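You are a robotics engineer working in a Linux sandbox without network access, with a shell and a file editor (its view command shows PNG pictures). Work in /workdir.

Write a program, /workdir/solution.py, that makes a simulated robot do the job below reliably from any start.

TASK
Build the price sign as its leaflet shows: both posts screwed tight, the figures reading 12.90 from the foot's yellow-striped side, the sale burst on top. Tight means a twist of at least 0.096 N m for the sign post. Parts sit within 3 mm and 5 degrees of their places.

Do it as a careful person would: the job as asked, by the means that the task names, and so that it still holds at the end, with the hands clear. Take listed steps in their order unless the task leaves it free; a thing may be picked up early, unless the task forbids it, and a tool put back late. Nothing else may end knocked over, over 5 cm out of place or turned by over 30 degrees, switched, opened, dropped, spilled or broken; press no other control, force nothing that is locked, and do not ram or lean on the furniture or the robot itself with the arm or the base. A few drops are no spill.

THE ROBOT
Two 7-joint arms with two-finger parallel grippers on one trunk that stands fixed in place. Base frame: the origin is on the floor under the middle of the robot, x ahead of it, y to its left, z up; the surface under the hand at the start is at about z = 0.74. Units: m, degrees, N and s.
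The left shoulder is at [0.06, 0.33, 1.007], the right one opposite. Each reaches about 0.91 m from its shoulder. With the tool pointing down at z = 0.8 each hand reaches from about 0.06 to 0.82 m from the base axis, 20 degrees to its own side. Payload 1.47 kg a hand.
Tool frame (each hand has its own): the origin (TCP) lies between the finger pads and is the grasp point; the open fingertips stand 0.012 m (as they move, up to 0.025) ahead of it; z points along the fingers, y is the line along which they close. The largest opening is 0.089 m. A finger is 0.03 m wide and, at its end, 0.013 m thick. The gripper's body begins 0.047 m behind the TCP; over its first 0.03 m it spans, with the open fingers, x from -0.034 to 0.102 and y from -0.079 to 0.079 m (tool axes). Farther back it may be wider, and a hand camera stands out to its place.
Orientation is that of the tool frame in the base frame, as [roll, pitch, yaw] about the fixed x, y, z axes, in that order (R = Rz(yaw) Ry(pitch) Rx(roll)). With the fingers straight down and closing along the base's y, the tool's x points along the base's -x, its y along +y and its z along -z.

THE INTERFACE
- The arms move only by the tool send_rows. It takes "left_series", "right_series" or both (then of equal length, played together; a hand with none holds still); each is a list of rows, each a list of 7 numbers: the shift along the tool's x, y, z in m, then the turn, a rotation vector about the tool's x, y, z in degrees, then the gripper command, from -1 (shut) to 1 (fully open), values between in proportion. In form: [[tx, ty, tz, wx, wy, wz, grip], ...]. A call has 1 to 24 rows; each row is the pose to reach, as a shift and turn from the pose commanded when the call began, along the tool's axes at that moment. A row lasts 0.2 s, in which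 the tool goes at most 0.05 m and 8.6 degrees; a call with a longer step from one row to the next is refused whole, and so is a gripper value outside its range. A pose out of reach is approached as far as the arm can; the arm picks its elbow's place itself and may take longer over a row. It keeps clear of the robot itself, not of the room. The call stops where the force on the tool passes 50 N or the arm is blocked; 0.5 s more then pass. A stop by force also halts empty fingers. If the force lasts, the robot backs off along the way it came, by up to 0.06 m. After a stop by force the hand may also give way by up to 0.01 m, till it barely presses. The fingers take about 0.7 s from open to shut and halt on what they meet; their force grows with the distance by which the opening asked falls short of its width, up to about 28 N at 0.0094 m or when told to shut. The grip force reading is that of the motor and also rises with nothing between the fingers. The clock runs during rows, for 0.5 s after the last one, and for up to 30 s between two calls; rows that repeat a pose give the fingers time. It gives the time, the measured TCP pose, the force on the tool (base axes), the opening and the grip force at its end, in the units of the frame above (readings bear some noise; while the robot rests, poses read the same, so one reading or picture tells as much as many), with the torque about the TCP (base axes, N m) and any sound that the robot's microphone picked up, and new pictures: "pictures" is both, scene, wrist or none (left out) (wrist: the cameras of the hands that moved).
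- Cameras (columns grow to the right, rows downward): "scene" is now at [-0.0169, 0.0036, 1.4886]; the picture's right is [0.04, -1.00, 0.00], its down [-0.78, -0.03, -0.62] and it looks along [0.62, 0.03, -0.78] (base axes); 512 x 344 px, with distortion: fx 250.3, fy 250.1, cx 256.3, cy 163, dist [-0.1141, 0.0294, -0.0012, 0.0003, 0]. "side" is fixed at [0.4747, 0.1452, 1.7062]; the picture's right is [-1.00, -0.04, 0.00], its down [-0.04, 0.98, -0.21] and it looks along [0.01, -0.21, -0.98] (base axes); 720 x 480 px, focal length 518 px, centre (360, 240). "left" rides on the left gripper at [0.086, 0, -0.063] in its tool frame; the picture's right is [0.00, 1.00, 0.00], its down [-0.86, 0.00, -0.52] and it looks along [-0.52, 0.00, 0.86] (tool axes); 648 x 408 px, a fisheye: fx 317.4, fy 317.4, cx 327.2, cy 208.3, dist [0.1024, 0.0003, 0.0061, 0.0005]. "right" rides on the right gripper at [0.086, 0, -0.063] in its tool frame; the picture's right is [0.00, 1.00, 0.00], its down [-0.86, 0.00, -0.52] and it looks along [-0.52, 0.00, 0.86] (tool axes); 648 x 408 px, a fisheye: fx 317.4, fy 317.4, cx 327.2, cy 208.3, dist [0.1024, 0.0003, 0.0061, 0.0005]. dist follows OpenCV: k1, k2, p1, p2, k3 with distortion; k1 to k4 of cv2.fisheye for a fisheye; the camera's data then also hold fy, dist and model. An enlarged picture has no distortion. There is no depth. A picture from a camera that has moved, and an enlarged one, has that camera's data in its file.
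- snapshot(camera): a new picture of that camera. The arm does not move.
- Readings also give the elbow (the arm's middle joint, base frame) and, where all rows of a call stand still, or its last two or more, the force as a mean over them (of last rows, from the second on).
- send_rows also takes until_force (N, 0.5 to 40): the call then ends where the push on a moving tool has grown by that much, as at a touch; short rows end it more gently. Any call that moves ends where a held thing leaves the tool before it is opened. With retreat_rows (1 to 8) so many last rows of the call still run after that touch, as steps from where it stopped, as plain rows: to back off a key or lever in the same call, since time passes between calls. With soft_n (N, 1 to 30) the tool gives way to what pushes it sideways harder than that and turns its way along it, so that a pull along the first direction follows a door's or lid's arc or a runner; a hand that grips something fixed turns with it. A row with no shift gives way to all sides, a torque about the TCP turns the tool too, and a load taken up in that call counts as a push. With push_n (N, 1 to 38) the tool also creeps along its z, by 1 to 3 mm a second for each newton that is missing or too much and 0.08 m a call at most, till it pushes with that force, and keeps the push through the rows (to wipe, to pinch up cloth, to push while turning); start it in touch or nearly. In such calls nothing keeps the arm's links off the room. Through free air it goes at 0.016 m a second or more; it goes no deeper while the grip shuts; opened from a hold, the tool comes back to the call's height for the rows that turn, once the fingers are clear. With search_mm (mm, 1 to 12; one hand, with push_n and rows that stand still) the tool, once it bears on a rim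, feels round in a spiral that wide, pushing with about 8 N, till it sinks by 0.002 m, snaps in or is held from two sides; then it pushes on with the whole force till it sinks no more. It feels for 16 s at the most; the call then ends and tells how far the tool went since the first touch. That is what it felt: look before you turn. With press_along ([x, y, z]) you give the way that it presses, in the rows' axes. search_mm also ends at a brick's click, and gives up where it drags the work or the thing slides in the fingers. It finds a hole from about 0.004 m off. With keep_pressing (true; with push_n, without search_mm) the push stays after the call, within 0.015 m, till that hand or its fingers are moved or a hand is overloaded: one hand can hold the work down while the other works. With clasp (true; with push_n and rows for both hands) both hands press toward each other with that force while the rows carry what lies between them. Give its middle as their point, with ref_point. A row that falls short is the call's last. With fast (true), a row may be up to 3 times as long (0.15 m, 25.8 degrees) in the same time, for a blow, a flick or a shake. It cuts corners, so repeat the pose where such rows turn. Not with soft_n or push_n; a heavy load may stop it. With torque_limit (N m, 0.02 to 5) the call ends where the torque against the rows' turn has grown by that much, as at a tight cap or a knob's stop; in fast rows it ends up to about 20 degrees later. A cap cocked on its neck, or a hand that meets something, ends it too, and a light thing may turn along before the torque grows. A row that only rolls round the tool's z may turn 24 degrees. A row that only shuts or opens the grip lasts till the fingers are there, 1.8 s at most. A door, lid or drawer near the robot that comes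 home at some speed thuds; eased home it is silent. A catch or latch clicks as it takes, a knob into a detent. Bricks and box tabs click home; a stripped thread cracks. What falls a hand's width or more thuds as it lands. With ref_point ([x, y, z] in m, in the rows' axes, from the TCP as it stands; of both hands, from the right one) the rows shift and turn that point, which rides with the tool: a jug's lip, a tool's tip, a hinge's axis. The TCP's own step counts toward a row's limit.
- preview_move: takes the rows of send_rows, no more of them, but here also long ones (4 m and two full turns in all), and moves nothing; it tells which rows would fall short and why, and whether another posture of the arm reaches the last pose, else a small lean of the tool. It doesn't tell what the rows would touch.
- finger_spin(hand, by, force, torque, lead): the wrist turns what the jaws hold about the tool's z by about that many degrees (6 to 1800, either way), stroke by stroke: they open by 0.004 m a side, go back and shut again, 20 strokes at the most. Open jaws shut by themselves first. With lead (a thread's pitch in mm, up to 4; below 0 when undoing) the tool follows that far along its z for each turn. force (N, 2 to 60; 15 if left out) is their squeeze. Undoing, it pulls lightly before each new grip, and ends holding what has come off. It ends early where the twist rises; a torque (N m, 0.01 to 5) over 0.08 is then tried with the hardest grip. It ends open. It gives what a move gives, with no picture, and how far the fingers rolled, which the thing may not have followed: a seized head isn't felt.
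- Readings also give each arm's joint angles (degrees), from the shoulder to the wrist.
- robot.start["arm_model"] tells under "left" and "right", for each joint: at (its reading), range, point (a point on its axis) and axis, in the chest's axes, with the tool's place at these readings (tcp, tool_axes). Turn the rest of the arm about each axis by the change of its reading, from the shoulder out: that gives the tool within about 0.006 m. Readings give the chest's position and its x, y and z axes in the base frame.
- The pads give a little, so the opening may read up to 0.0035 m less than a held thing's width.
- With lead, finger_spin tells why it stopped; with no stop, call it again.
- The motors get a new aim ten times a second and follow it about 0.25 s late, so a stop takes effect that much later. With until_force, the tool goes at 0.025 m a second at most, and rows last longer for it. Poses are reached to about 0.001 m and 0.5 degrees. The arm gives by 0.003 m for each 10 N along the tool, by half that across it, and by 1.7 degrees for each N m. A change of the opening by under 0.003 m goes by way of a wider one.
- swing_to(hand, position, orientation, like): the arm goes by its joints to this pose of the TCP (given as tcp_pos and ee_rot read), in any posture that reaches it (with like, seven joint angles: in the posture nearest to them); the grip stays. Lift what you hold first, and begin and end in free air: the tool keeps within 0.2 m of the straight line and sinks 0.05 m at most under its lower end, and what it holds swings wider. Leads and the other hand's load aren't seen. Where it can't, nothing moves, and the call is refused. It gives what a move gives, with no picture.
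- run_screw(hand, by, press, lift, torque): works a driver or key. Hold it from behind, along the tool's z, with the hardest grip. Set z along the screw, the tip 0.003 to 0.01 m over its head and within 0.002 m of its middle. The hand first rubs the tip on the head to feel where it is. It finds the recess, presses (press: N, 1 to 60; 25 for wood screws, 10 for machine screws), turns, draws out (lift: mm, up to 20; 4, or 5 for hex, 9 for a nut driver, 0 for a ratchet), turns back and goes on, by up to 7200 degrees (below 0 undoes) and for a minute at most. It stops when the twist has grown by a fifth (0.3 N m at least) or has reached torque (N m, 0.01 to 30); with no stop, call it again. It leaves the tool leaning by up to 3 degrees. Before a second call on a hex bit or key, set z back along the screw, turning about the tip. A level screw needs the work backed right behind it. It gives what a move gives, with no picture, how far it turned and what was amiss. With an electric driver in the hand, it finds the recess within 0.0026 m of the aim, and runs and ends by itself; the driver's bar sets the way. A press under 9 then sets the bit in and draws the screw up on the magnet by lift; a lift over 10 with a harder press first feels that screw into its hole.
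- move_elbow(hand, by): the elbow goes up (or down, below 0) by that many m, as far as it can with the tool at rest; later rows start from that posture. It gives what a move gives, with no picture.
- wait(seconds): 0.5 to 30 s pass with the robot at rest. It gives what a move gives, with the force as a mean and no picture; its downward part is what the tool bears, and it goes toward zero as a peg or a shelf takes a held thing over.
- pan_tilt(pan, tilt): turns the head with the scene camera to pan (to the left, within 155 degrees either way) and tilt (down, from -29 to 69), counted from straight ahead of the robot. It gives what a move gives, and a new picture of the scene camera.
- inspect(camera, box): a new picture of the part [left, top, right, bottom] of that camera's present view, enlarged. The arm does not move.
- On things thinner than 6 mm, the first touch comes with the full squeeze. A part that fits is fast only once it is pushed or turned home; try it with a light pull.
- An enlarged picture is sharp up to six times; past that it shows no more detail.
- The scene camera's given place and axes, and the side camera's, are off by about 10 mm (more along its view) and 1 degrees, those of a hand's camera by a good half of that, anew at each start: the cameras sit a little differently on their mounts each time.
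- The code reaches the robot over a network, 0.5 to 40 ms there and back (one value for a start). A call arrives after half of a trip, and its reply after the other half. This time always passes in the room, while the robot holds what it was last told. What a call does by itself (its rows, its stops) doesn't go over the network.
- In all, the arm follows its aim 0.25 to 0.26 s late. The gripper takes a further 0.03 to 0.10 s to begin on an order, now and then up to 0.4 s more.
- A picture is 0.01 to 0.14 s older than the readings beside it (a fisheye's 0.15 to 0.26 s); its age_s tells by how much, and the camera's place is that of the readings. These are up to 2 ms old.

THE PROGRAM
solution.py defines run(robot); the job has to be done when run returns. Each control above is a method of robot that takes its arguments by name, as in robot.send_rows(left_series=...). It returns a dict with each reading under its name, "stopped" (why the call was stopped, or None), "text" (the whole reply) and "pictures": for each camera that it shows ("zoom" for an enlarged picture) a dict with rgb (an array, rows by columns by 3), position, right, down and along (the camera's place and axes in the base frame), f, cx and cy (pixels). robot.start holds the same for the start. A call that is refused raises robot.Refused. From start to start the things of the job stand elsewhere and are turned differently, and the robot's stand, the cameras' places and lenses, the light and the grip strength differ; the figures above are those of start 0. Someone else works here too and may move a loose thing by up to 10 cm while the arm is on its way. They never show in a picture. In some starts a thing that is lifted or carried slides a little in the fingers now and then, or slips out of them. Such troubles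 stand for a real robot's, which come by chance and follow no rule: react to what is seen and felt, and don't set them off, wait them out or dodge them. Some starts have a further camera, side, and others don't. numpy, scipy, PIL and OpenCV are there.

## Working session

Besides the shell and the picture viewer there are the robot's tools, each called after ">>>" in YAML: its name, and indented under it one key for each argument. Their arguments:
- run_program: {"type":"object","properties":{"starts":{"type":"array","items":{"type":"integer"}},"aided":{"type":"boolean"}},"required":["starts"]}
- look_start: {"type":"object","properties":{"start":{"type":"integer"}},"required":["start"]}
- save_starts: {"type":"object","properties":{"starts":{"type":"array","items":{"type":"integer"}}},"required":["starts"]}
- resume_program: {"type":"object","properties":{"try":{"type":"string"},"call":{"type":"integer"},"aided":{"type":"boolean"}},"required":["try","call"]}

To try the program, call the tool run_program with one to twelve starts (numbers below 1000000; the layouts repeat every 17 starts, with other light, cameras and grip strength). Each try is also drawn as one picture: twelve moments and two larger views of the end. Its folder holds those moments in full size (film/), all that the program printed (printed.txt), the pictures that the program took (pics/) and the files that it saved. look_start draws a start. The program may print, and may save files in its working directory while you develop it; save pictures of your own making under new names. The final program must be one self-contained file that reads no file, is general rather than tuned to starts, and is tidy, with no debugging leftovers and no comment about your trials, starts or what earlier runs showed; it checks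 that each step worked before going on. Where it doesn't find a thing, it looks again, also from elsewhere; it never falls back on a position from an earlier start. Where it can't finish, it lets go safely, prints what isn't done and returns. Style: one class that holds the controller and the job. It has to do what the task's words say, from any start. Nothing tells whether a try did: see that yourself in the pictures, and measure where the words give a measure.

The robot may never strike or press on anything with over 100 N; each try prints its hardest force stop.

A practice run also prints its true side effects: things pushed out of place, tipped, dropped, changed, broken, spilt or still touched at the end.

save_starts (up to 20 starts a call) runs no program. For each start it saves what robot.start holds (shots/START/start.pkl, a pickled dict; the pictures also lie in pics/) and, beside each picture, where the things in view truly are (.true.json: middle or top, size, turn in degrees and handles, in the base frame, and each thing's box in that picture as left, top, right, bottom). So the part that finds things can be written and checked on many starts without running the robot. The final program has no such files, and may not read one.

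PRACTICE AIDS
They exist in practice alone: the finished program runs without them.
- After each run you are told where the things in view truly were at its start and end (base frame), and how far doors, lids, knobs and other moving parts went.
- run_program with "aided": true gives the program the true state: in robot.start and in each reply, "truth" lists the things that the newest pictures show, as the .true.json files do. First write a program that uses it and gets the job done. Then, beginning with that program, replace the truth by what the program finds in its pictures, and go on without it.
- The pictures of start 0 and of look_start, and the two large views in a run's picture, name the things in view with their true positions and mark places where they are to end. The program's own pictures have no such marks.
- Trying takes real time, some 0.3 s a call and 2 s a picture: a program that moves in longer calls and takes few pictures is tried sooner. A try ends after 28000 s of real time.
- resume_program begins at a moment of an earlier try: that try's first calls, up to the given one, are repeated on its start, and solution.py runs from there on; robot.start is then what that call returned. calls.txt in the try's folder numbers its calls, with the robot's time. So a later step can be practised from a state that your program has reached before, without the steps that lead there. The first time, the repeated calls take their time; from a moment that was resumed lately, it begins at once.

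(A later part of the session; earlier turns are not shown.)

```bash
cd /workdir; cat eye.py
```

```text
from ctl import *


class Eyes(Controller):
    # Taking pictures

    def turn_head(self, pan, tilt):
        picture = self.call("pan_tilt", pan=pan, tilt=tilt)["pictures"]["scene"]
        self.head = shift(*picture["position"])
        self.head[:3, :3] = Rotation.from_matrix(np.transpose([picture[axis] for axis in ("right", "down", "along")])).as_matrix()

    def robot_solids(self, hand, camera):
        """Solids that enclose what the camera can see of this arm."""
        fingers, body = hand_spheres(self.reading("gripper_width", hand))
        groups = [fingers[fingers[:, 1] * side > 0] for side in (-1, 1)] + [ball[None] for ball in body if camera != hand or ball[0] < 0.05]
        rays = np.array([ray for ray in product((-1, 0, 1), repeat=3) if any(ray)])
        rays = 1.15 * rays / np.linalg.norm(rays, axis=1, keepdims=True)
        solids = [apply(self.tool(hand), np.vstack([ball[:3] + ball[3] * rays for ball in group])) for group in groups]
        if camera == "scene":
            joints = arm_chain(self.arms[hand], self.reading("joint angles", hand)[None])[0][0]
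            solids += [np.vstack([joints[k] + 0.075 * rays for k in link]) for link in ((1, 3), (3, 5))]
        return solids

    def view(self, camera, point, radius):
        """An enlarged picture of what lies within the radius of the point."""
        pose = (self.head if camera == "scene" else self.tool(camera) @ HAND_CAMERA) @ self.mounts[camera]
        lens, local = self.lenses[camera], apply(inverse(pose), point)
        aside = np.hypot(*local[:2]) + 1e-9
        angle = np.arctan2(aside, local[2])
        half = max(45, lens.f * np.arctan(radius / np.linalg.norm(local)))
        pixel = np.clip(lens.centre + lens.f * angle * (1 + 0.15 * angle ** 2) * local[:2] / aside, 0, lens.size)
        box = [int(edge) for corner in (pixel - half, pixel + half) for edge in np.clip(corner, 0, lens.size)]
        picture = self.call("inspect", camera=camera, box=box)["pictures"]["zoom"]
        rgb = np.ascontiguousarray(picture["rgb"], np.uint8)
        view = Record(rgb=rgb, tints=tints(rgb), camera=pose, f=picture["f"], centre=np.array([picture["cx"], picture["cy"]]))
        solids = [solid for hand in HANDS if camera in ("scene", hand) for solid in self.robot_solids(hand, camera)]
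        ahead = [project(view, solid) for solid in solids if apply(inverse(pose), solid)[:, 2].min() > 0.01]
        view.free = cv2.erode(~silhouette(rgb.shape[:2], ahead), np.ones((5, 5)), borderValue=0)
        return view

    def views_of(self, thing, count, distance=0.21, radius=None, taken=()):
        """Pictures of the thing by the working hand, from sides that differ from each other and from those taken."""
        point, views = middle_of(thing), []
        ways = np.array(list(product(range(0, 360, 20), (32, 47, 60, 72), (0, 0.07, 0.15))))
        poses = np.array([view_pose(point, azimuth, elevation, distance + extra) for azimuth, elevation, extra in ways])
        cameras = (poses @ HAND_CAMERA)[:, :3, 3]
        sights = unit(cameras - point)
        looks = looks_of(thing.kind, thing.pose)
        marks = apply(thing.pose, np.vstack([solid for solids in looks.values() for solid in solids]))
        costs = self.strain(self.hand, poses, self.reading("gripper_width") if self.load else FULL_OPENING, margin=0.025, load=self.load)
        costs += 14 * ways[:, 2] + 0.7 * (ways[:, 1] < 40)
        if thing.kind in (TILE, BURST):
            costs += 1.5 * ramp(np.abs(sights @ thing.pose[:3, 1]), 0.35, 0.1)
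        for index in np.flatnonzero(np.isfinite(costs)):
            costs[index] += 5 * hidden(cameras[index], marks, self.others(thing)).mean()
            if "pale" in looks:
                backdrop = marks - sights[index] * (marks[:, 2:] - TABLE) / sights[index, 2]
                costs[index] += 1.5 * hidden(cameras[index], backdrop, [self.leaflet]).mean()
        while len(views) < count and np.isfinite(costs).any():
            overlap = [3 * ramp(sights @ unit(view.camera[:3, 3] - point), 0.45, 1) ** 2 for view in [*taken, *views]]
            front = 1.5 * ramp(sights @ thing.pose[:3, 1], -0.5, -0.2) * (thing.kind is TILE and not overlap)
            index = np.argmin(costs + sum(overlap) + front + np.array([gap(self.tool(), pose)[1] for pose in poses]) / 400)
            costs[index] = np.inf
            if self.travel(poses[index]):
                if self.opening[self.hand] < FULL_OPENING and not self.load:
                    self.jaws(FULL_OPENING)
                views.append(self.view(self.hand, point, radius or thing.kind.radius + 0.05))
        return views

    # Finding things

    def guesses(self, views, thing, point, radius, step, count):
        """Likely poses of the thing within the radius of the point, with their scores, best first."""
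        kind, found = thing.kind, []
        views = [without_lookalikes(view, kind, self.others(thing)) for view in views]
        pitch = min(15, np.degrees(6 * step / min(kind.radius, 0.25)))
        for attitude, height in product(kind.attitudes, (0, 0.016)) if kind.grasps and self.steps else [(kind.attitudes[0], 0)]:
            round_about = kind is POST and is_upright(attitude)
            poses = [shift(*point[:2], TABLE + height) @ turn(z=a) @ attitude for a in np.arange(0, 360, 360 if round_about else pitch)]
            for _, pose in search(views, kind, poses, radius, step, count):
                spot = pose @ inverse(attitude)
                found += search(views, kind, [spot @ turn(z=a * pitch / 2) @ attitude for a in range(-3, 4)], 7 * step, 0.6 * step)
        return sorted(found, key=lambda guess: -guess[0])

    def spot(self, thing):
        """Takes the thing's place from the head's overview, or from a look to either side if that doesn't show it."""
        thing.lost = True
        for pan in (0, 25, -25):
            point = np.array([0.55, pan / 100, TABLE])
            if pan:
                self.turn_head(pan, 48)
            view = self.view("scene", point, 0.6) if pan else self.overview
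            score, thing.pose = self.guesses([view], thing, point, 0.45, 0.004, 3)[0]
            if score > 0.4:
                thing.lost = False
                return
        raise Mishap(f"the {thing.kind.name} is not to be seen")

    def patches(self, point):
        """Spots that cover the work area, the nearest to the point first."""
        spots = np.array([(x, y, TABLE) for x, y in product(np.arange(0.3, 1, 0.16), np.arange(-0.56, 0.6, 0.16))])
        spots = spots[self.outside(spots) < 0.12]
        return spots[np.argsort(np.linalg.norm(spots - point, axis=1))]

    def likely(self, thing, guesses, least, count):
        """The best of the guesses that lie in the work area, one for each spot."""
        chosen = []
        for score, pose in sorted(guesses, key=lambda guess: -guess[0]):
            middle = apply(pose, thing.kind.middle)
            if score > least and self.outside(middle) < 0.15 and all(np.linalg.norm(middle - other) > 0.035 for other, _ in chosen):
                chosen.append((middle, pose))
        return [pose for _, pose in chosen[:count]]

    def head_guesses(self, thing, spots, count):
        """Likely poses of the thing in close looks that the head takes at these spots."""
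        self.park()
        self.turn_head(0, 48)
        guesses = [guess for spot in spots for guess in self.guesses([self.view("scene", spot, thing.kind.radius + 0.15)], thing, spot, 0.11, 0.0025, 2)]
        yield from self.likely(thing, guesses, 0.3, count)

    def hand_guesses(self, thing, spots):
        """Likely poses of the thing in pictures that the hands take of these spots."""
        for spot in spots:
            self.use(self.nearer_hand(spot))
            views = self.views_of(Record(kind=RAIL, pose=shift(*spot)), 2, 0.3, 0.2)
            yield from self.likely(thing, [guess for view in views for guess in self.guesses([view], thing, spot, 0.13, 0.0025, 1)], 0.35, 2)

    def calibrate(self, hand):
        """Finds how the hand's camera sits on its mount, from pictures of the foot, the rail and the rack."""
        self.use(hand)
        marks, views = [self.foot, self.rail, self.rack], []
        for thing, count, distance in ((self.rack, 3, 0.22), (self.rail, 1, 0.3), (self.foot, 1, 0.32), (self.foot, 2, 0.23)):
            views += self.views_of(thing, count, distance, 0.65 * distance, views[-1:])
        before = self.foot.pose[:3, 3] + self.rail.pose[:3, 3]
        self.mounts[hand] = self.mounts[hand] @ adjust(views, marks[:2], self.others(), ON_TABLE, (80, 80, 60, 40, 24), mount_spread=(7, 7, 7, 0.4, 0.4, 0.4))
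        self.rack.pose = shift(*(self.foot.pose[:3, 3] + self.rail.pose[:3, 3] - before) / 2) @ self.rack.pose
        self.mounts[hand] = self.mounts[hand] @ adjust(views, marks, self.others(), ON_TABLE, (30, 20, 12, 6, 3, 3), mount_spread=(7, 7, 7, 1, 1, 1))
        if min(agreement(views, thing, self.others())[0] for thing in marks) < 0.5:
            self.mounts[hand] = np.eye(4)
            raise Mishap("the pictures of the table disagree")
        return views

    def read_rack(self, views):
        """The pose of each figure's tile in the rack; a tile that the views don't show well gets a closer look."""
        def scores(poses):
            return np.array([[legibility(views, pose, figure, self.others()) for pose in poses] for figure in STROKES])

        sides = [[self.rack.pose @ flip @ shift(x, 0, HOLDER_FLOOR) for x in RACK_SLOTS] for flip in RACK.flips]
        poses = max(sides, key=lambda poses: scores(poses).max(0).sum())
        for pose, score in zip(poses, scores(poses).max(0)):
            if score < 0.7:
                self.use(self.nearer_hand(pose[:3, 3]))
                views = views + self.views_of(Record(kind=TILE, pose=pose), 1)
        table = scores(poses)
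        rows, columns = linear_sum_assignment(-table)
        if min(score for figure, score in zip(STROKES, table[rows, columns]) if figure in SOCKETS) < 0.55:
            raise Mishap("the figures cannot be read")
        return {figure: poses[column] for figure, column in zip(STROKES, columns)}

    def survey(self, pan=0):
        """Finds all things on the table and calibrates the three cameras on them."""
        def thing(kind, pose=None, **traits):
            self.things.append(Record(kind=kind, pose=pose, lost=pose is None, placed=False, doubt=None, **traits))
            return self.things[-1]

        for self.hand in HANDS:
            self.park()
        self.things = []
        self.turn_head(pan, 48)
        self.overview = self.view("scene", (0.55, 0, TABLE), 0.6)
        self.leaflet, self.rack, self.foot, self.rail, self.stand, self.holder = map(thing, (LEAFLET, FULL_RACK, FOOT, RAIL, FULL_STAND, FULL_HOLDER))
        for found in self.things[:-1]:
            self.spot(found)
        self.holder.pose = self.rack.pose
        self.holder.pose = next(self.head_guesses(self.holder, self.patches(middle_of(self.rack)), 1), self.rack.pose)
        self.holder.lost = False
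        views = [view for hand in HANDS[::-1] for view in self.calibrate(hand)]
        marks = [self.foot, self.rail, self.rack]
        for chosen, reaches in ((marks[:2], (24, 16, 10)), (marks, (6, 4, 3))):
            self.mounts["scene"] = self.mounts["scene"] @ adjust([self.overview], chosen, self.others(), (0,) * 6, reaches, mount_spread=(7, 7, 12, 1, 1, 1))
        self.spot(self.leaflet)
        adjust([self.overview], [self.leaflet], self.others(), ON_TABLE, (4, 3))
        self.spot(self.stand)
        self.holder.lost = True
        for found in (self.holder, self.stand):
            self.locate(found)
        self.stand.pose = shift(*self.stand.pose[:2, 3], TABLE) @ turn(z=yaw_of(self.stand.pose))
        self.park()
        self.turn_head(0, 48)
        views += [self.view("scene", apply(self.rack.pose, (x, 0, 0.04)), 0.12) for x in (-0.1, 0.1)]
        self.tiles = {figure: thing(TILE, pose, figure=figure) for figure, pose in self.read_rack(views).items()}
        self.posts = [thing(POST, self.holder.pose @ shift(x, 0, HOLDER_FLOOR)) for x in PEGS]
        self.burst = thing(BURST, self.stand.pose @ shift(z=HOLDER_FLOOR))
        self.rack.kind, self.holder.kind, self.stand.kind = RACK, HOLDER, STAND

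    def seat_of(self, part):
        return part.base.pose @ part.seat

    def follow_foot(self):
        """Has the fitted parts go where the foot now is."""
        for part in self.steps:
            part.pose = self.seat_of(part) if part.placed else part.pose

    def berths(self, part):
        """The free places of the part's holder."""
        holder, places = {TILE.name: (self.rack, RACK_SLOTS), POST.name: (self.holder, PEGS),
                          BURST.name: (self.stand, [0])}.get(part.kind.name, (self.rack, []))
        spots = [holder.pose @ shift(x, 0, HOLDER_FLOOR) for x in places]
        return [spot for spot in spots if all(np.linalg.norm(middle_of(other) - apply(spot, other.kind.middle)) > 0.02
                                              for other in self.others(part) if other.kind is part.kind)]

    def sockets(self, part):
        """All places that hold the part upright: in its holder, and in the sign as far as that is built."""
        like = [step for step in self.steps if step.kind is part.kind and (step is part or not step.placed)]
        seats = [self.seat_of(step) for step in like if step.base is self.foot or step.base.placed]
        return self.berths(part) + seats + [shift(z=THREAD) @ seat for seat in seats if part.kind is POST]

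    def fit(self, views, thing, start, reaches):
        """The thing's outline fitted to the views from this start, and set into the place or on the level that it is at."""
        kind, others, trial = thing.kind, self.others(thing), Record(kind=thing.kind, pose=start)

        def rated(trial, favour=0.0):
            twin = any(other.kind is kind and np.linalg.norm(middle_of(other) - middle_of(trial)) < 0.012 for other in others)
            trial.share, trial.evidence = (0, -np.inf) if twin else agreement(views, trial, others, favour)
            return trial

        def socketed(pose):
            places = [place @ flip for place in self.sockets(thing) for flip in kind.flips if sits(kind, pose, place @ flip)]
            if not places:
                return None
            held = Record(kind=kind, pose=min(places, key=lambda place: np.linalg.norm(place[:3, 3] - pose[:3, 3])))
            adjust(views, [held], others, (2, 2, 0, kind.play, 0, kind is RAIL), (12, 8, 4, 3), held.pose)
            return rated(held, 0.1)

        if not kind.grasps:
            adjust(views, [trial], others, (25, 25, 0, kind.play, 0, 4), reaches, start)
            return rated(trial)
        standing_post = kind is POST and is_upright(start)
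        adjust(views, [trial], others, ANYHOW[:3] + (0,) * 3 if standing_post else ANYHOW, reaches)
        if kind is POST:
            trial.pose = unrolled(trial.pose)
        if held := socketed(trial.pose):
            return held
        if (level := levelled(kind, trial.pose)) is not None:
            trial.pose = level
            adjust(views, [trial], others, (3, 3, 0, 0, 0, 0 if standing_post else 3), (4, 3))
        return max(filter(None, (rated(trial), socketed(start))), key=lambda trial: trial.evidence)

    def accept(self, views, thing, trial):
        """Takes over the measured pose; a tile is turned the way that its figure shows."""
        thing.pose, thing.lost = trial.pose, False
        if thing.kind is TILE:
            scores = [legibility(views, trial.pose @ flip, thing.figure, self.others(thing)) for flip in TILE.flips]
            thing.pose = trial.pose @ TILE.flips[np.argmax(np.add(scores, (0.02, 0, 0, 0)))]
        if thing is self.foot:
            self.follow_foot()

    def examine(self, thing):
        """Measures the thing from close by; False if it isn't near where it was thought to be."""
        views = self.views_of(thing, 2)
        if len(views) < 2 and not self.load:
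            self.use(HANDS[self.hand == "left"])
            views += self.views_of(thing, 2 - len(views), taken=views)
        if not views:
            return False
        best = self.fit(views, thing, thing.pose, (24, 12, 6, 3))
        if best.share < 0.6 or thing.lost or gap(best.pose, thing.pose)[0] > 0.004:
            views += self.views_of(thing, 1, 0.24, thing.kind.radius + 0.09, views)
            point = middle_of(thing)
            starts = [pose for _, pose in self.guesses(views, thing, point, 0.08, 0.002, 2)[:6]]
            starts += [place for place in self.sockets(thing) if np.linalg.norm(place[:3, 3] - point) < 0.15]
            trials = [self.fit(views, thing, start, (36, 24, 16, 10, 6, 3)) for start in [thing.pose, best.pose] + starts]
            best = max(trials, key=lambda trial: trial.evidence)
        if best.share < thing.kind.least_share:
            return False
        self.accept(views, thing, best)
        return True

    def locate(self, thing):
        """Measures the thing; if it isn't where it was, looks for it with the head and then with the hands."""
        if not thing.lost and self.examine(thing):
            return
        thing.lost, thing.placed = True, False
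        last, spots = thing.pose, self.patches(middle_of(thing))
        for guesses in (self.head_guesses(thing, spots, 2), [last], self.hand_guesses(thing, spots)):
            for thing.pose in guesses:
                if self.examine(thing):
                    return
        raise Unfinished(f"the {thing.kind.name} cannot be found")

    def glance(self, thing):
        """Refines the thing's place by a picture from where the hand is; returns how well the picture bears that place out."""
        view = self.view(self.hand, middle_of(thing), thing.kind.radius + 0.04)
        trial, others = Record(kind=thing.kind, pose=thing.pose), self.others(thing)
        adjust([view], [trial], others, (1, 1, 0, 0, 0, 0.5) if thing.placed else (4, 4, 0, 0, 0, 2))
        share = agreement([view], trial, others)[0] * (gap(trial.pose, thing.pose)[0] < 0.004)
        if share > 0.62:
            self.accept([view], thing, trial)
        return share

    def confirm(self, thing):
        """Checks that the thing has stayed in its place; a poor picture will do if a closer look has borne out one like it."""
        pose, doubt = thing.pose, thing.doubt
        least = 0.6 * doubt.share if doubt and gap(doubt.pose, pose)[0] < 0.004 else 0.62
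        share = self.glance(thing)
        thing.doubt = Record(pose=pose, share=share) if share < least else None
        if thing.doubt:
            raise Mishap(f"the {thing.kind.name} is not where it was")

    def gauge(self):
        """Measures how far the held part has slid and turned between the fingers, if the picture shows it."""
        load, tool = self.load, self.tool()
        kind, others = load.part.kind, self.others(load.part)
        views, trials = [without_lookalikes(self.view(self.hand, middle_of(load.part), kind.radius + 0.04), kind, others)], []
        pads = tool @ shift(z=FINGERTIP - 0.01) @ turn(y=np.degrees(np.arctan2(-tool[2, 0], -tool[2, 2])))
        swivel = 0.1 if load.firm and kind is not RAIL else 5
        for slide, angle in product(np.arange(0, 0.034, 0.004), (0, -8, 8) if swivel > 1 else (0,)):
            trial = Record(kind=kind, pose=pads @ turn(y=angle) @ inverse(pads) @ shift(z=-slide) @ load.part.pose)
            adjust(views, [trial], others, (0.3, 0.7, 2, 0, swivel, 0), pivot=pads)
            trial.share, trial.evidence = agreement(views, trial, others)
            trials.append(trial)
        most = max(trial.evidence for trial in trials)
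        best = next(trial for trial in trials if trial.evidence >= most - 0.08 * abs(most) - 1)
        if best.share > 0.5:
            grasp = inverse(best.pose) @ tool
            load.grasp = grasp @ shift(y=(inverse(grasp) @ load.grasp)[1, 3])
        return best.share > 0.5
```

```bash
cd /workdir; cat see.py
```

```text
from geo import *


# Pictures. A view is an enlarged picture with the pose of its camera.

def tints(rgb):
    """How much each pixel looks like each material, from 0 to 255."""
    logs = np.log(cv2.GaussianBlur(rgb.astype(np.float32), (0, 0), 0.8) + 4)
    warm, sunny, light = logs[..., 0] - logs[..., 1], logs[..., 1] - logs[..., 2], logs.mean(2)
    table = (np.abs(warm - 0.26) < 0.18) & (np.abs(sunny - 0.43) < 0.22)
    if not table.any():
        table = ~table
    warm, sunny, light = (value + usual - np.median(value[table]) for value, usual in ((warm, 0.22), (sunny, 0.4), (light, 0)))
    red = ramp(warm, 0.45, 0.85) * ramp(warm - sunny, -0.1, 0.2)
    yellow = ramp(sunny - warm, 0.4, 0.9) * ramp(warm, -0.25, -0.1)
    grey = ramp(warm + sunny, 0.52, 0.22) * ramp(warm, -0.35, -0.2) * ramp(warm, 0.35, 0.2)
    wood = ramp(warm + sunny, 0.3, 0.5) * ramp(sunny, 0.1, 0.25) * ramp(warm, 0, 0.1) * (1 - red) * (1 - yellow)
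    pale, dark = grey * ramp(light, -0.5, -0.1), grey * ramp(light, 0.3, -0.1)
    return {name: np.uint8(255 * tint) for name, tint in
            dict(red=red, yellow=yellow, grey=grey, wood=wood, pale=pale, dark=dark, ink=1 - pale).items()}


def project(view, points):
    local = apply(inverse(view.camera), points)
    return np.clip(view.f * local[..., :2] / np.maximum(local[..., 2:], 1e-3) + view.centre, -2e4, 2e4)


def sample(image, pixels):
    pixels = np.float32(pixels).reshape(len(pixels), -1, 2)
    return np.float32(cv2.remap(image, pixels, None, cv2.INTER_LINEAR)) / 255


def silhouette(shape, pieces):
    mask = np.zeros(shape, np.uint8)
    for pixels in pieces:
        cv2.fillConvexPoly(mask, cv2.convexHull(np.int32(np.round(pixels * 8))), 255, shift=3)
    return mask


def without_lookalikes(view, kind, others):
    """The view with the leaflet, and whatever has the tint of this kind of thing, left out."""
    solids = [apply(other.pose, solid) for other, tint in product(others, kind.looks)
              for solid in (other.kind.solids[:1] if other.kind is LEAFLET else looks_of(other.kind, other.pose).get(tint, []))]
    covered = silhouette(view.free.shape, [project(view, solid) for solid in solids])
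    return Record(**dict(vars(view), free=view.free & ~cv2.dilate(covered, np.ones((7, 7)))))


def behind(eye, points, pose, boxes):
    """Which points lie behind or inside one of the boxes."""
    start = apply(inverse(pose), points)
    way = apply(inverse(pose), eye) - start + 1e-9
    way /= np.linalg.norm(way, axis=1, keepdims=True)
    low, high = ((boxes[:, side] + inset - start[:, None]) / way[:, None] for side, inset in ((0, 5e-4), (1, -5e-4)))
    return (np.maximum(low, high).min(2) > np.maximum(np.minimum(low, high).max(2), 0)).any(1)


def hidden(eye, points, things):
    return np.any([behind(eye, points, thing.pose, thing.kind.boxes) for thing in things], 0)


def outline(view, solids):
    """Points along the solids' outline in the view, with the outward directions in the picture."""
    pieces = [project(view, solid) for solid in solids]
    points, normals = [np.zeros((0, 3))], [np.zeros((0, 2))]
    for solid, pixels in zip(solids, pieces):
        ring = cv2.convexHull(np.float32(pixels), returnPoints=False)[:, 0]
        for first, second in zip(ring, np.roll(ring, -1)):
            way = pixels[second] - pixels[first]
            length = np.hypot(*way)
            if 3 < length < 4000:
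                count = int(np.ceil(length / 9))
                points.append(solid[first] + (np.arange(count)[:, None] + 0.5) / count * (solid[second] - solid[first]))
                normals.append(np.tile(way[::-1] * (1, -1) / length, (count, 1)))
    points, normals = np.vstack(points), np.vstack(normals)
    if len(points):
        outer = sample(silhouette(view.free.shape, pieces), project(view, points) + 2.5 * normals)[:, 0] < 0.3
        points, normals = points[outer], normals[outer]
    return points, normals


def edge_offsets(view, tint, pixels, normals, reach):
    """How far out from each pixel the tint ends, and how clearly."""
    steps = np.arange(-reach - 6, reach + 6.1, 0.5)
    lines = [np.clip(pixels[:, None] + steps[:, None] * normals[:, None] + normals[:, None, ::-1] * (side, -side),
                     0, np.array(view.free.shape[::-1]) - 1) for side in (-1.5, 0, 1.5)]
    share, colour, free = (np.mean([sample(image, line) for line in lines], 0) for image in (view.tints[tint], view.rgb, view.free))
    contrast = (share[:, 7:-17] - share[:, 17:-7]) * free[:, 7:-17] * free[:, 17:-7]
    best = np.argmax(contrast * np.exp(-0.5 * (steps[12:-12] / reach) ** 2), 1)
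    change = np.linalg.norm(np.gradient(colour, axis=1), axis=2)
    rows = np.arange(len(pixels))[:, None]
    peak = best + 7 + np.argmax(change[rows, best[:, None] + 7 + np.arange(11)], 1)
    near = peak[:, None] + np.arange(-4, 5)
    weight = np.maximum(change[rows, near] - 0.4 * change[rows, peak[:, None]], 1e-9)
    return np.average(steps[near], 1, weight), contrast[rows[:, 0], best]


def edges(view, part, others, reach):
    """The visible points of the part's outline, and where the picture has them.

    Each row holds a point, the pixels by which it moves outward for a metre along each axis,
    its offset in pixels and the contrast of the edge found."""
    rows, eye = [np.zeros((0, 8))], view.camera[:3, 3]
    for tint, solids in looks_of(part.kind, part.pose).items():
        points, normals = outline(view, [apply(part.pose, solid) for solid in solids])
        if not len(points):
            continue
        pixels = project(view, points)
        seen = (sample(view.free, pixels)[:, 0] > 0.9) & (points[:, 2] >= TABLE + part.kind.shade)
        unlike = [is_upright(part.pose) and not any(solid is shown for shown in solids) for solid in part.kind.solids]
        seen &= ~hidden(eye, points, [thing for thing in others if thing is not part])
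        seen &= ~behind(eye, points, part.pose, part.kind.boxes[unlike])
        if seen.any():
            points, normals, pixels = points[seen], normals[seen], pixels[seen]
            slope = np.stack([((project(view, points + step) - pixels) * normals).sum(1) for step in 1e-5 * np.eye(3)], 1) / 1e-5
            rows.append(np.column_stack([points, slope, *edge_offsets(view, tint, pixels, normals, reach)]))
    return np.vstack(rows)


def agreement(views, part, others, favour=0.0):
    """The share of the part's visible outline that the views bear out, and the weight of that evidence."""
    found = np.vstack([edges(view, part, others, 2) for view in views])
    borne_out = np.sum(ramp(found[:, 7], 0.1, 0.35) * ramp(np.abs(found[:, 6]), 3.5, 2))
    return borne_out / (len(found) + 3), borne_out - (0.35 - favour) * len(found)


# How many millimetres and degrees a thing is likely to be off: along and about x, y and z.
ON_TABLE = (25, 25, 0, 0, 0, 4)
ANYHOW = (10, 10, 10, 12, 12, 12)


def nudge(change):
    return shift(*change[:3] / 1000) @ turn(*change[3:])


def leverage(frame, found):
    """The pixels by which each edge moves for a millimetre along, and a degree about, the frame's axes."""
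    arm, slope = found[:, :3] - frame[:3, 3], found[:, 3:6]
    return np.hstack([slope @ frame[:3, :3] / 1000, np.radians(np.cross(arm, slope) @ frame[:3, :3])])


def adjust(views, parts, others, spread, reaches=(16, 8, 4, 3), pivot=None, mount_spread=(0,) * 6):
    """Moves the parts, and the camera on its mount, till the outlines fit the views. Returns the camera's move.

    The spreads say how many millimetres and degrees each is likely to be off: along and about the pivot's axes,
    or else the base's axes through its middle."""
    spreads = np.r_[np.tile(spread, len(parts)), mount_spread] + 1e-4
    total, mount = np.zeros(len(spreads)), np.eye(4)
    for reach in reaches:
        frames = [shift(*middle_of(part)) if pivot is None else pivot for part in parts]
        slopes, offsets = [], []
        for view, (index, part) in product(views, enumerate(parts)):
            found = edges(view, part, others, reach)
            found = found[found[:, 7] > 0.25]
            slope = np.zeros((len(found), len(parts) + 1, 6))
            slope[:, index], slope[:, -1] = leverage(frames[index], found), -leverage(view.camera, found)
            slopes.append(slope.reshape(-1, len(spreads)))
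            offsets.append(found[:, 6])
        slopes, offsets, step = np.vstack(slopes), np.concatenate(offsets), np.zeros(len(spreads))
        for scale in reach * np.array([1, 0.5, 0.3, 0.2, 0.2]):
            weighted = 0.3 * slopes.T / (scale ** 2 + (offsets - slopes @ step) ** 2)
            step = np.linalg.solve(weighted @ slopes + np.diag(spreads ** -2), weighted @ offsets - total / spreads ** 2)
        total += step
        *moves, camera_move = (nudge(change) for change in step.reshape(-1, 6))
        for part, frame, move in zip(parts, frames, moves):
            part.pose = frame @ move @ inverse(frame) @ part.pose
        for view in views:
            view.camera = view.camera @ camera_move
        mount = mount @ camera_move
    return mount


def search(views, kind, poses, radius, step, count=1):
    """Slides the poses, which differ by turns about the upright, as far as the radius; returns the best (score, pose) pairs."""
    looks, span, ring = looks_of(kind, poses[0]), int(radius / step), np.ones((7, 7), np.uint8)
    corners = np.vstack([solid for solids in looks.values() for solid in solids])
    placed = np.vstack([apply(pose, corners) for pose in poses])
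    middle = placed.mean(0)
    half = span + int(1.5 * np.linalg.norm(placed - middle, axis=1).max() / step) + 6
    grid = middle + step * np.dstack([*np.mgrid[-half:half + 1, -half:half + 1][::-1], np.zeros((2 * half + 1,) * 2)])
    scores = np.zeros((len(poses), len(looks), 2 * span + 1, 2 * span + 1), np.float32)
    for view in views:
        eye, pixels = view.camera[:3, 3], project(view, grid)
        free = sample(view.free, pixels)
        for layer, (tint, solids) in enumerate(looks.items()):
            share = sample(view.tints[tint], pixels) * free
            doubt = share + 0.4 * (1 - free)
            for score, pose in zip(scores[:, layer], poses):
                rays = [apply(pose, solid) - eye for solid in solids]
                pieces = [(eye + ray * (middle[2] - eye[2]) / np.minimum(ray[:, 2:], -0.01) - middle)[:, :2] / step + half for ray in rays]
                low = np.clip(np.int32(np.vstack(pieces).min(0)) - 4, span, 2 * half - span - 1)
                high = np.clip(np.int32(np.vstack(pieces).max(0)) + 6, low + 1, 2 * half - span + 1)
                window = np.s_[low[1] - span:high[1] + span, low[0] - span:high[0] + span]
                inner = silhouette((high - low)[::-1], [piece - low for piece in pieces])
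                for image, mask, sign in ((share, inner, 1), (doubt, cv2.dilate(inner, ring) - inner, -1)):
                    score += sign * cv2.matchTemplate(image[window], np.float32(mask / (mask.sum() + 1)), cv2.TM_CCORR)
    scores = np.maximum(scores / len(views), 0).prod(1) ** (1 / len(looks))
    best, results = scores.max(0), []
    for _ in range(count):
        row, column = np.unravel_index(best.argmax(), best.shape)
        results.append((best[row, column], shift((column - span) * step, (row - span) * step) @ poses[scores[:, row, column].argmax()]))
        cv2.circle(best, (int(column), int(row)), int(0.03 / step), -1, -1)
    return results


def legibility(views, pose, figure, others):
    """How well the front of a tile at that pose shows the figure: up to 1, and middling if no view shows the front."""
    across, up = np.meshgrid(np.arange(-13, 14), np.arange(17, 54))
    ink = cv2.polylines(np.zeros((4 * 37, 4 * 27), np.uint8), [4 * np.int32(STROKES[figure]) - (-54, 66)], False, 255, 18)
    ink = cv2.resize(ink, (27, 37), interpolation=cv2.INTER_AREA).ravel()
    face, scores = np.column_stack([across.ravel(), np.full(across.size, -2.3), up.ravel()]) / 1000, []
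    for view in views:
        eye, points = view.camera[:3, 3], apply(pose, face)
        sight = apply(inverse(pose), eye) - TILE.middle
        seen = (sample(view.free, project(view, points))[:, 0] > 0.9) & ~hidden(eye, points, others)
        if -sight[1] < 0.25 * np.linalg.norm(sight) or seen.mean() < 0.55:
            continue
        for x, z in product((-0.0015, 0, 0.0015), repeat=2):
            light = sample(view.rgb, project(view, apply(pose, face[seen] + (x, 0, z))))[:, 0].sum(1)
            contrast = light.std() / light.mean()
            scores.append(-np.corrcoef(light, ink[seen])[0, 1] * ramp(contrast, 0.1, 0.25) if contrast > 0.1 else 0)
    return max(scores, default=0.4)
```

```bash
cd /workdir; cat jg.sh lg.sh; cat drops.py; ./jg.sh 030 86 94 | cut -c1-200 | head -120
```

```text
#!/bin/bash
for s in "${@:2}"; do echo "== $s"; ./lg.sh $1 $s 200 | awk '/DROP/{p=1} p{print} /RESCUED|FAILED/{p=0}' | grep -v "touch\|heard\|conf .* None" | sed -e 's/^[0-9]* c[0-9]* \[[0-9]*\] //' -e 's/\(\.[0-9]\)[0-9]*/\1/g' | cut -c1-165; done
#!/bin/bash
# lg.sh run start [from-pattern]
sed -e 's/; the commanded pose is now the measured one//' -e 's/ z\[-\?0.0, -\?0.0, 1.0\]//' -e 's/ tilt 0 z\[[^]]*\]//g' -e 's/the \(left\|right\) tool went since the first touch/went/' -e 's/stopped in row [0-9]* (\(left\|right\) hand)//' -e 's/  */ /g' runs/$(printf %03d $1)_start$2/log.txt | grep -v "stops so far[^,]*, the hardest at [0-9]* N.\]$" | grep -v "shut 0\|strokes" | cut -c1-${3:-190}
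"""practice harness: the whole job, with some parts let fall on the way so that fetching them is exercised"""
from devjob import *
class Drops(Dev):
    def lay_out(s):
        super().lay_out(); n=int(os.getcwd().split('start')[-1]); s.rng=np.random.default_rng(n)
        s.todrop=[s.steps[3+s.rng.integers(4)],[s.burst,s.rail,s.burst,s.posts[1]][n%4]]
    def put(s,part,move):
        if move.final and any(p is part for p in s.todrop):
            s.todrop=[p for p in s.todrop if p is not part]; rng=s.rng
            a=s.tool(); b=shift(z=part.kind.depth+HOVER+.02)@move.goal@s.load.grasp
            for _ in range(20):
                g=shift(*((a-b)[:3,3]*(1,1,0)*rng.uniform(0,0.7)**1.5))@shift(*rng.normal(0,.012,2))@b@turn(z=rng.uniform(-25,25))
                if np.isfinite(s.strain(s.hand,g[None],0,margin=.01,load=s.load))[0]: break
            s.travel(g); s.log('DROP',nm(part),pz(part.pose))
            s.opening[s.hand]=s.load.width+0.004
            ld,s.load=s.load,None; s.rows([s.tool()@shift(*rng.normal(0,.004,3))@turn(*rng.normal(0,2.5,3))]); s.opening[s.hand]=0; s.rows([s.tool()]*3); s.load=ld; ld.width=1; s.rows([s.tool()])
        return super().put(part,move)
== 86
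== 94sed: can't read runs/024_start86/log.txt: No such file or directory
sed: can't read runs/024_start94/log.txt: No such file or directory
```

```bash
cd /workdir; cat devjob.py; cat rp.py; cat ed.py; cat feas.py; nproc; free -g
```

```text
"""Development wrapper: logs, compares with the truth when there is one, and keeps the vision inputs."""
import os
os.environ['OMP_NUM_THREADS']='1'
from job import *
import job,pickle,time,traceback,copy
cv2.setNumThreads(1)
np.set_printoptions(precision=1,suppress=True,linewidth=200)
NAMES={'5':'five','9':'nine','1':'one','0':'zero','7':'seven','2':'two'}
KEY={'foot':'sign foot','rail':'figure rail','post':'sign post','burst':'sale burst'}
def nm(t): return t.kind.name+getattr(t,'figure','')
def pz(p): return f"{(p[:3,3]*1000).round(1)} yaw {yaw_of(p):.1f} z{p[2,:3].round(2).tolist()}"
def mixin(Base):
  class Dev(Base):
    def __init__(s,robot):
        s.f=open('log.txt','w'); s.fresh=[]; s.ncall=0; s.nsnap=0; s.lastviews=[]; super().__init__(robot)
    def log(s,*a): print(f"{s.now['t']:.0f} c{s.ncall} [{time.process_time():.0f}]",*a,file=s.f,flush=True)
    def call(s,name,**a):
        rb=s.robot
        class P:
            Refused=rb.Refused
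            def __getattr__(p,n):
                def f(**k):
                    s.ncall+=1
                    try: r=getattr(rb,n)(**k)
                    except rb.Refused as e: s.log('  ! REFUSED',n,str(e)[:200]); raise
                    if r.get('pictures'): s.fresh=r.get('truth') or []
                    extra=[l[:150] for l in r['text'].split('\n') if not l.startswith(('t:','left','right','chest','head')) and 'as much as was asked' not in l and not l.startswith(('stops so far','force stops'))]
                    if n not in('inspect','snapshot','pan_tilt') and extra: s.log('  !',n,extra)
                    return r
                return f
        s.robot=P()
        try: return super().call(name,**a)
        finally: s.robot=rb
    def vs(s,t,pose=None):
        pose=t.pose if pose is None else pose
        k=f'figure {NAMES[t.figure]} tile' if t.kind is TILE and hasattr(t,'figure') else KEY.get(t.kind.name)
        c=[x for x in s.fresh if x['name']==k]
        if not c: return ''
        m=apply(pose,t.kind.middle); x=min(c,key=lambda x:np.linalg.norm(x['centre']-m)); d=(m-x['centre'])*1000
        if abs(pose[2,2])>.9: d=d@turn(z=yaw_of(pose))[:3,:3]
        sym=360 if t.kind in(TILE,FOOT) else 180
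        dy=0 if t.kind is POST else (yaw_of(pose)-x['yaw']+sym/2)%sym-sym/2
        return f"| err {d} {dy:.1f} tilt {x['tilt']} z{x['foot_top_z']}"+(' <<<<<' if np.linalg.norm(d)>2.5 else '')
    def snap(s,tag,views,thing):
        s.nsnap+=1; os.makedirs('snap',exist_ok=True)
        vv=[Record(jpg=cv2.imencode('.png',v.rgb)[1],free=cv2.imencode('.png',v.free)[1],camera=v.camera,f=v.f,centre=v.centre) for v in views]
        st={k:v for k,v in s.__dict__.items() if k not in('robot','f','now','lastviews','overview','rng')}
        st['now']={k:v for k,v in s.now.items() if k!='pictures'}
        pickle.dump(dict(tag=tag,views=vv,thing=thing,state=st),open(f'snap/{s.nsnap:03d}_{tag}_{nm(thing).replace(" ","")}.pkl','wb')); return s.nsnap
    def view(s,*a):
        v=super().view(*a); s.lastviews.append(v); return v
    def traced(s,tag,thing,f):
        s.lastviews=[]; before=(thing.pose,thing.lost,s.load and s.load.grasp); r=f(); after=(thing.pose,thing.lost,s.load and s.load.grasp)
        thing.pose,thing.lost=before[:2]
        if s.load: s.load.grasp=before[2]
        n=s.snap(tag,s.lastviews,thing)
        thing.pose,thing.lost=after[:2]
        if s.load: s.load.grasp=after[2]
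        return r,n
    def spot(s,t,*a):
        super().spot(t,*a); s.log('spot',nm(t),pz(t.pose),s.vs(t))
    def survey(s,*a):
        try: return super().survey(*a)
        except Exception as e: s.log('MISHAP survey',repr(e)); raise
    def calibrate(s,h):
        def f():
            try: return super(Dev,s).calibrate(h)
            except Mishap as e: return e
        v,n=s.traced('cal',s.foot,f); m=s.mounts[h]
        if isinstance(v,Mishap): s.log('cal',n,'FAILED',[round(float(agreement(s.lastviews,t,s.others())[0]),2) for t in(s.foot,s.rail,s.rack)],s.vs(s.foot),s.vs(s.rail)); raise v
        s.log('cal',n,h,len(v),m[:3,3]*1000,turn_of(m).round(2).tolist(),[round(float(agreement(v,t,s.others())[0]),2) for t in(s.foot,s.rail,s.rack)],s.vs(s.foot),s.vs(s.rail)); return v
    def read_rack(s,v):
        s.snap('rack',v,s.rack)
        r=super().read_rack(v); s.log('rack',{f:(round(apply(inverse(s.rack.pose),p[:3,3])[0]/.067+2.5),round(float(legibility(v,p,f,s.others())),2)) for f,p in r.items()},'head',s.mounts['scene'][:3,3]*1000,turn_of(s.mounts['scene'])); return r
    def examine(s,t):
        r,n=s.traced('exam',t,lambda:super(Dev,s).examine(t))
        s.log('exam',n,nm(t),s.hand[0],r,len(s.lastviews),'share %.2f'%agreement(s.lastviews,t,s.others(t))[0] if s.lastviews else '',pz(t.pose),s.vs(t)); return r
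    def glance(s,t):
        p=t.pose; r,n=s.traced('conf',t,lambda:super(Dev,s).glance(t))
        s.log('conf',n,nm(t),'None' if r>.62 else 'LOW','share %.2f'%r,'moved %.1f %.1f'%(gap(p,t.pose)[0]*1000,gap(p,t.pose)[1]),s.vs(t)); return r
    def best_slide(s,t,o):
        m=super().best_slide(t,o); s.log('SLIDE',nm(t),m and m.behind and 'BEHIND' or '',m and (m.hand,m.way*1000,'lean %.0f'%np.degrees(np.arccos(-m.press[2,2]))),'from',middle_of(t)*1000); return m
    def travel(s,g):
        r=super().travel(g)
        if not r: s.log('  UNREACHED',s.hand,pz(g),s.reading('joint angles'),arm_solve(s.arms[s.hand],g[None])[0][0])
        return r
    def likely(s,t,g,*a):
        r=super().likely(t,g,*a); s.log('likely',nm(t),[(round(float(next(x[0] for x in g if x[1] is p)),2),(apply(p,t.kind.middle)*1000).round().astype(int).tolist()) for p in r]); return r
    def gauge(s,c=''):
        t=s.load.part; g=s.load.grasp; r,n=s.traced('gauge',t,lambda:super(Dev,s).gauge()); d=g@inverse(s.load.grasp); p=s.tool()@inverse(s.load.grasp)
        s.log('gauge',n,nm(t),c,r,'share %.2f'%agreement(s.lastviews,Record(kind=t.kind,pose=p),s.others(t))[0],d[:3,3]*1000,turn_of(d),s.vs(t,p)); return r
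    def take(s,t,m):
        s.log('TAKE',nm(t),m.hand,'cost %.1f'%m.cost,'final' if m.final else 'rest '+pz(m.goal),'firm' if m.grasp.firm else 'side','lean %.0f'%np.degrees(np.arccos(min(1,-m.grasp.pose[2,2])))); super().take(t,m)
    def jaws(s,o):
        w=super().jaws(o)
        if o==0: s.log('  shut',w,s.reading('wrist_force'))
        return w
    def line(s,g,*a,**k):
        r=super().line(g,*a,**k)
        if r and 'until_force' in k: s.log('  touch %.1f above aim'%(1000*(s.tool()[2,3]-g[2,3])))
        return r
    def lower(s,t,m,p):
        g=p@s.load.grasp; r=super().lower(t,m,p); s.log('  lower',nm(t),r,'off',(s.tool()-g)[:3,3]@p[:3,:3]*1000); return r
    def check(s,t):
        r=super().check(t)
        if t.placed: s.log('PLACED',nm(t))
        return r
    def best_pull(s):
        p=super().best_pull(); s.log('PULL',s.hardship(s.foot.pose),s.stretch(s.foot.pose),p and (p.hand,p.way*1000,p.blocked,round(p.cost,1))); return p
    def go(s,f):
        try: f()
        except Exception as e: s.log('EXC',traceback.format_exc()); print('EXC',repr(e))
        s.log('END',[nm(p) for p in s.steps if not p.placed])
  return Dev
Dev=mixin(Job)
"""replay of saved vision inputs"""
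import sys; sys.path.insert(0,'/workdir')
from devjob import *
import geo,glob
from show import montage
from dv import drawe
KINDS={v.name:v for v in vars(geo).values() if isinstance(v,Record) and hasattr(v,'solids')}
def path(run,start,n): return glob.glob(f'/workdir/runs/{run:03d}_start{start}/snap/{n:03d}_*')[0]
def load(f,cls=None):
    d=pickle.load(open(f,'rb')); j=object.__new__(cls or Job); j.__dict__.update(d['state'])
    for t in j.things+[d['thing']]: t.kind=KINDS[t.kind.name]
    vs=[]
    for v in d['views']:
        rgb=cv2.imdecode(v.jpg,1); vs.append(Record(rgb=rgb,tints=tints(rgb),free=cv2.imdecode(v.free,0),camera=v.camera,f=v.f,centre=v.centre))
    j.shunned=getattr(j,'shunned',{h:[] for h in HANDS})
    j.fresh=d['state'].get('fresh')
    return j,d['thing'],vs
def pic(v,t,others=(),reach=3):
    im=v.rgb.copy(); im[v.free==0]=im[v.free==0]*0.6+(0,0,70)
    return drawe(v,t,others,reach,im,1.3)
if __name__=='__main__':
    out,cols,w=sys.argv[1],int(sys.argv[2]),int(sys.argv[3]); ims=[]
    for a in sys.argv[4:]:
        r,s,ns=a.split(':')
        for n in ns.split(','):
            f=path(int(r),int(s),int(n)); j,t,vs=load(f)
            if 'gauge' in f: t=Record(kind=t.kind,pose=j.tool()@inverse(j.load.grasp))
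            ims+=[(f'{s}:{n}',pic(v,t,j.others(t))) for v in vs]
    montage(ims,cols,w,'/workdir/my/'+out)
def sub(f,a,b,n=1):
    s=open(f).read(); assert s.count(a)>=1,(f,a); assert n is None or s.count(a)==n,(f,a,s.count(a)); open(f,'w').write(s.replace(a,b))
def swap(f,start,end,new):
    s=open(f).read(); i=s.index(start); j=s.index(end,i+1) if end else len(s); open(f,'w').write(s[:i]+new+s[j:])
from rp import *
import re,sys
class J(Job):
    def bare(s,p):
        l=apply(inverse(s.rack.pose),p); sg=np.sign(apply(inverse(s.rack.pose),s.foot.pose[:3,3])[1])
        sx=np.sign(apply(inverse(s.rack.pose),s.stand.pose[:3,3])[0])
        r=(l[...,1]*sg>-0.085)&(l[...,0]*sx<0.3)&(l[...,0]*sx>-0.3)
        return r&(s.outside(p)<.068)
def states(kind):
    for d in sorted(glob.glob('/workdir/runs/029_*')):
        if '016_start45' in d or '016_start38' in d: continue
        seen=set()
        for f in sorted(glob.glob(d+f'/snap/*exam_{kind}*')):
            j,t,_=load(f,J)
            k=[i for i,p in enumerate(j.steps) if p is t]
            if not k or k[0] in seen or j.load or t.lost: continue
            seen.add(k[0]); yield f,j,t
def fallen(j,t,rng):
    a=t.pose[:3,3]; b=j.seat_of(t)[:3,3]
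    for _ in range(200):
        u=rng.choice([0,rng.uniform(),1],p=[.45,.35,.2]); c=a+(b-a)*u+rng.normal(0,.035,3)
        att=t.kind.attitudes[1]@turn(z=rng.choice([0,180]) if t.kind is not POST else 0)
        for h in (0,.016):
            p=shift(c[0],c[1],TABLE+h+.0002)@turn(z=rng.uniform(0,360))@att
            pts=np.vstack([np.array(list(product(*(np.linspace(l,hh,4) for l,hh in zip(*bx))))) for bx in t.kind.boxes])
            if h and j.distances(apply(p,t.kind.middle[None]*(1,1,1))*(1,1,0)+(0,0,TABLE+.01),[x for x in j.things if x is not j.foot],table=False)[0]>0: continue
            if j.distances(apply(p,pts),[t],table=False).min()>0.0001 and j.bare(apply(p,pts)).all(): return p
if __name__=='__main__':
  rng=np.random.default_rng(int(sys.argv[2])); out=[]
  for f,j,t in states(sys.argv[1]):
    home=t.pose
    for k in range(int(sys.argv[3])):
        t.pose=home; p=fallen(j,t,rng); t.pose=p; t0=time.time(); m=j.plan(t)
        out.append(m.cost)
        if np.isinf(m.cost):
            tk=np.isfinite(j.grasp_costs(t,[p],t.kind.grasps)).sum()
            print(f.split('/')[-3],nm(t),'takes',tk,'foot frame',(inverse(j.foot.pose)@p@np.r_[t.kind.middle,1])[:3]*1000,'rack',(inverse(j.rack.pose)@p@np.r_[t.kind.middle,1])[:3]*1000,'%.1fs'%(time.time()-t0),flush=True)
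  out=np.array(out); print(sys.argv[1],len(out),'inf',np.isinf(out).mean(),'two relays',(np.isfinite(out)&(out>22)).mean(),'last %.1fs'%(time.time()-t0))
2
               total        used        free      shared  buff/cache   available
Mem:               3           0           3           0           0           3
Swap:              0           0           0
```

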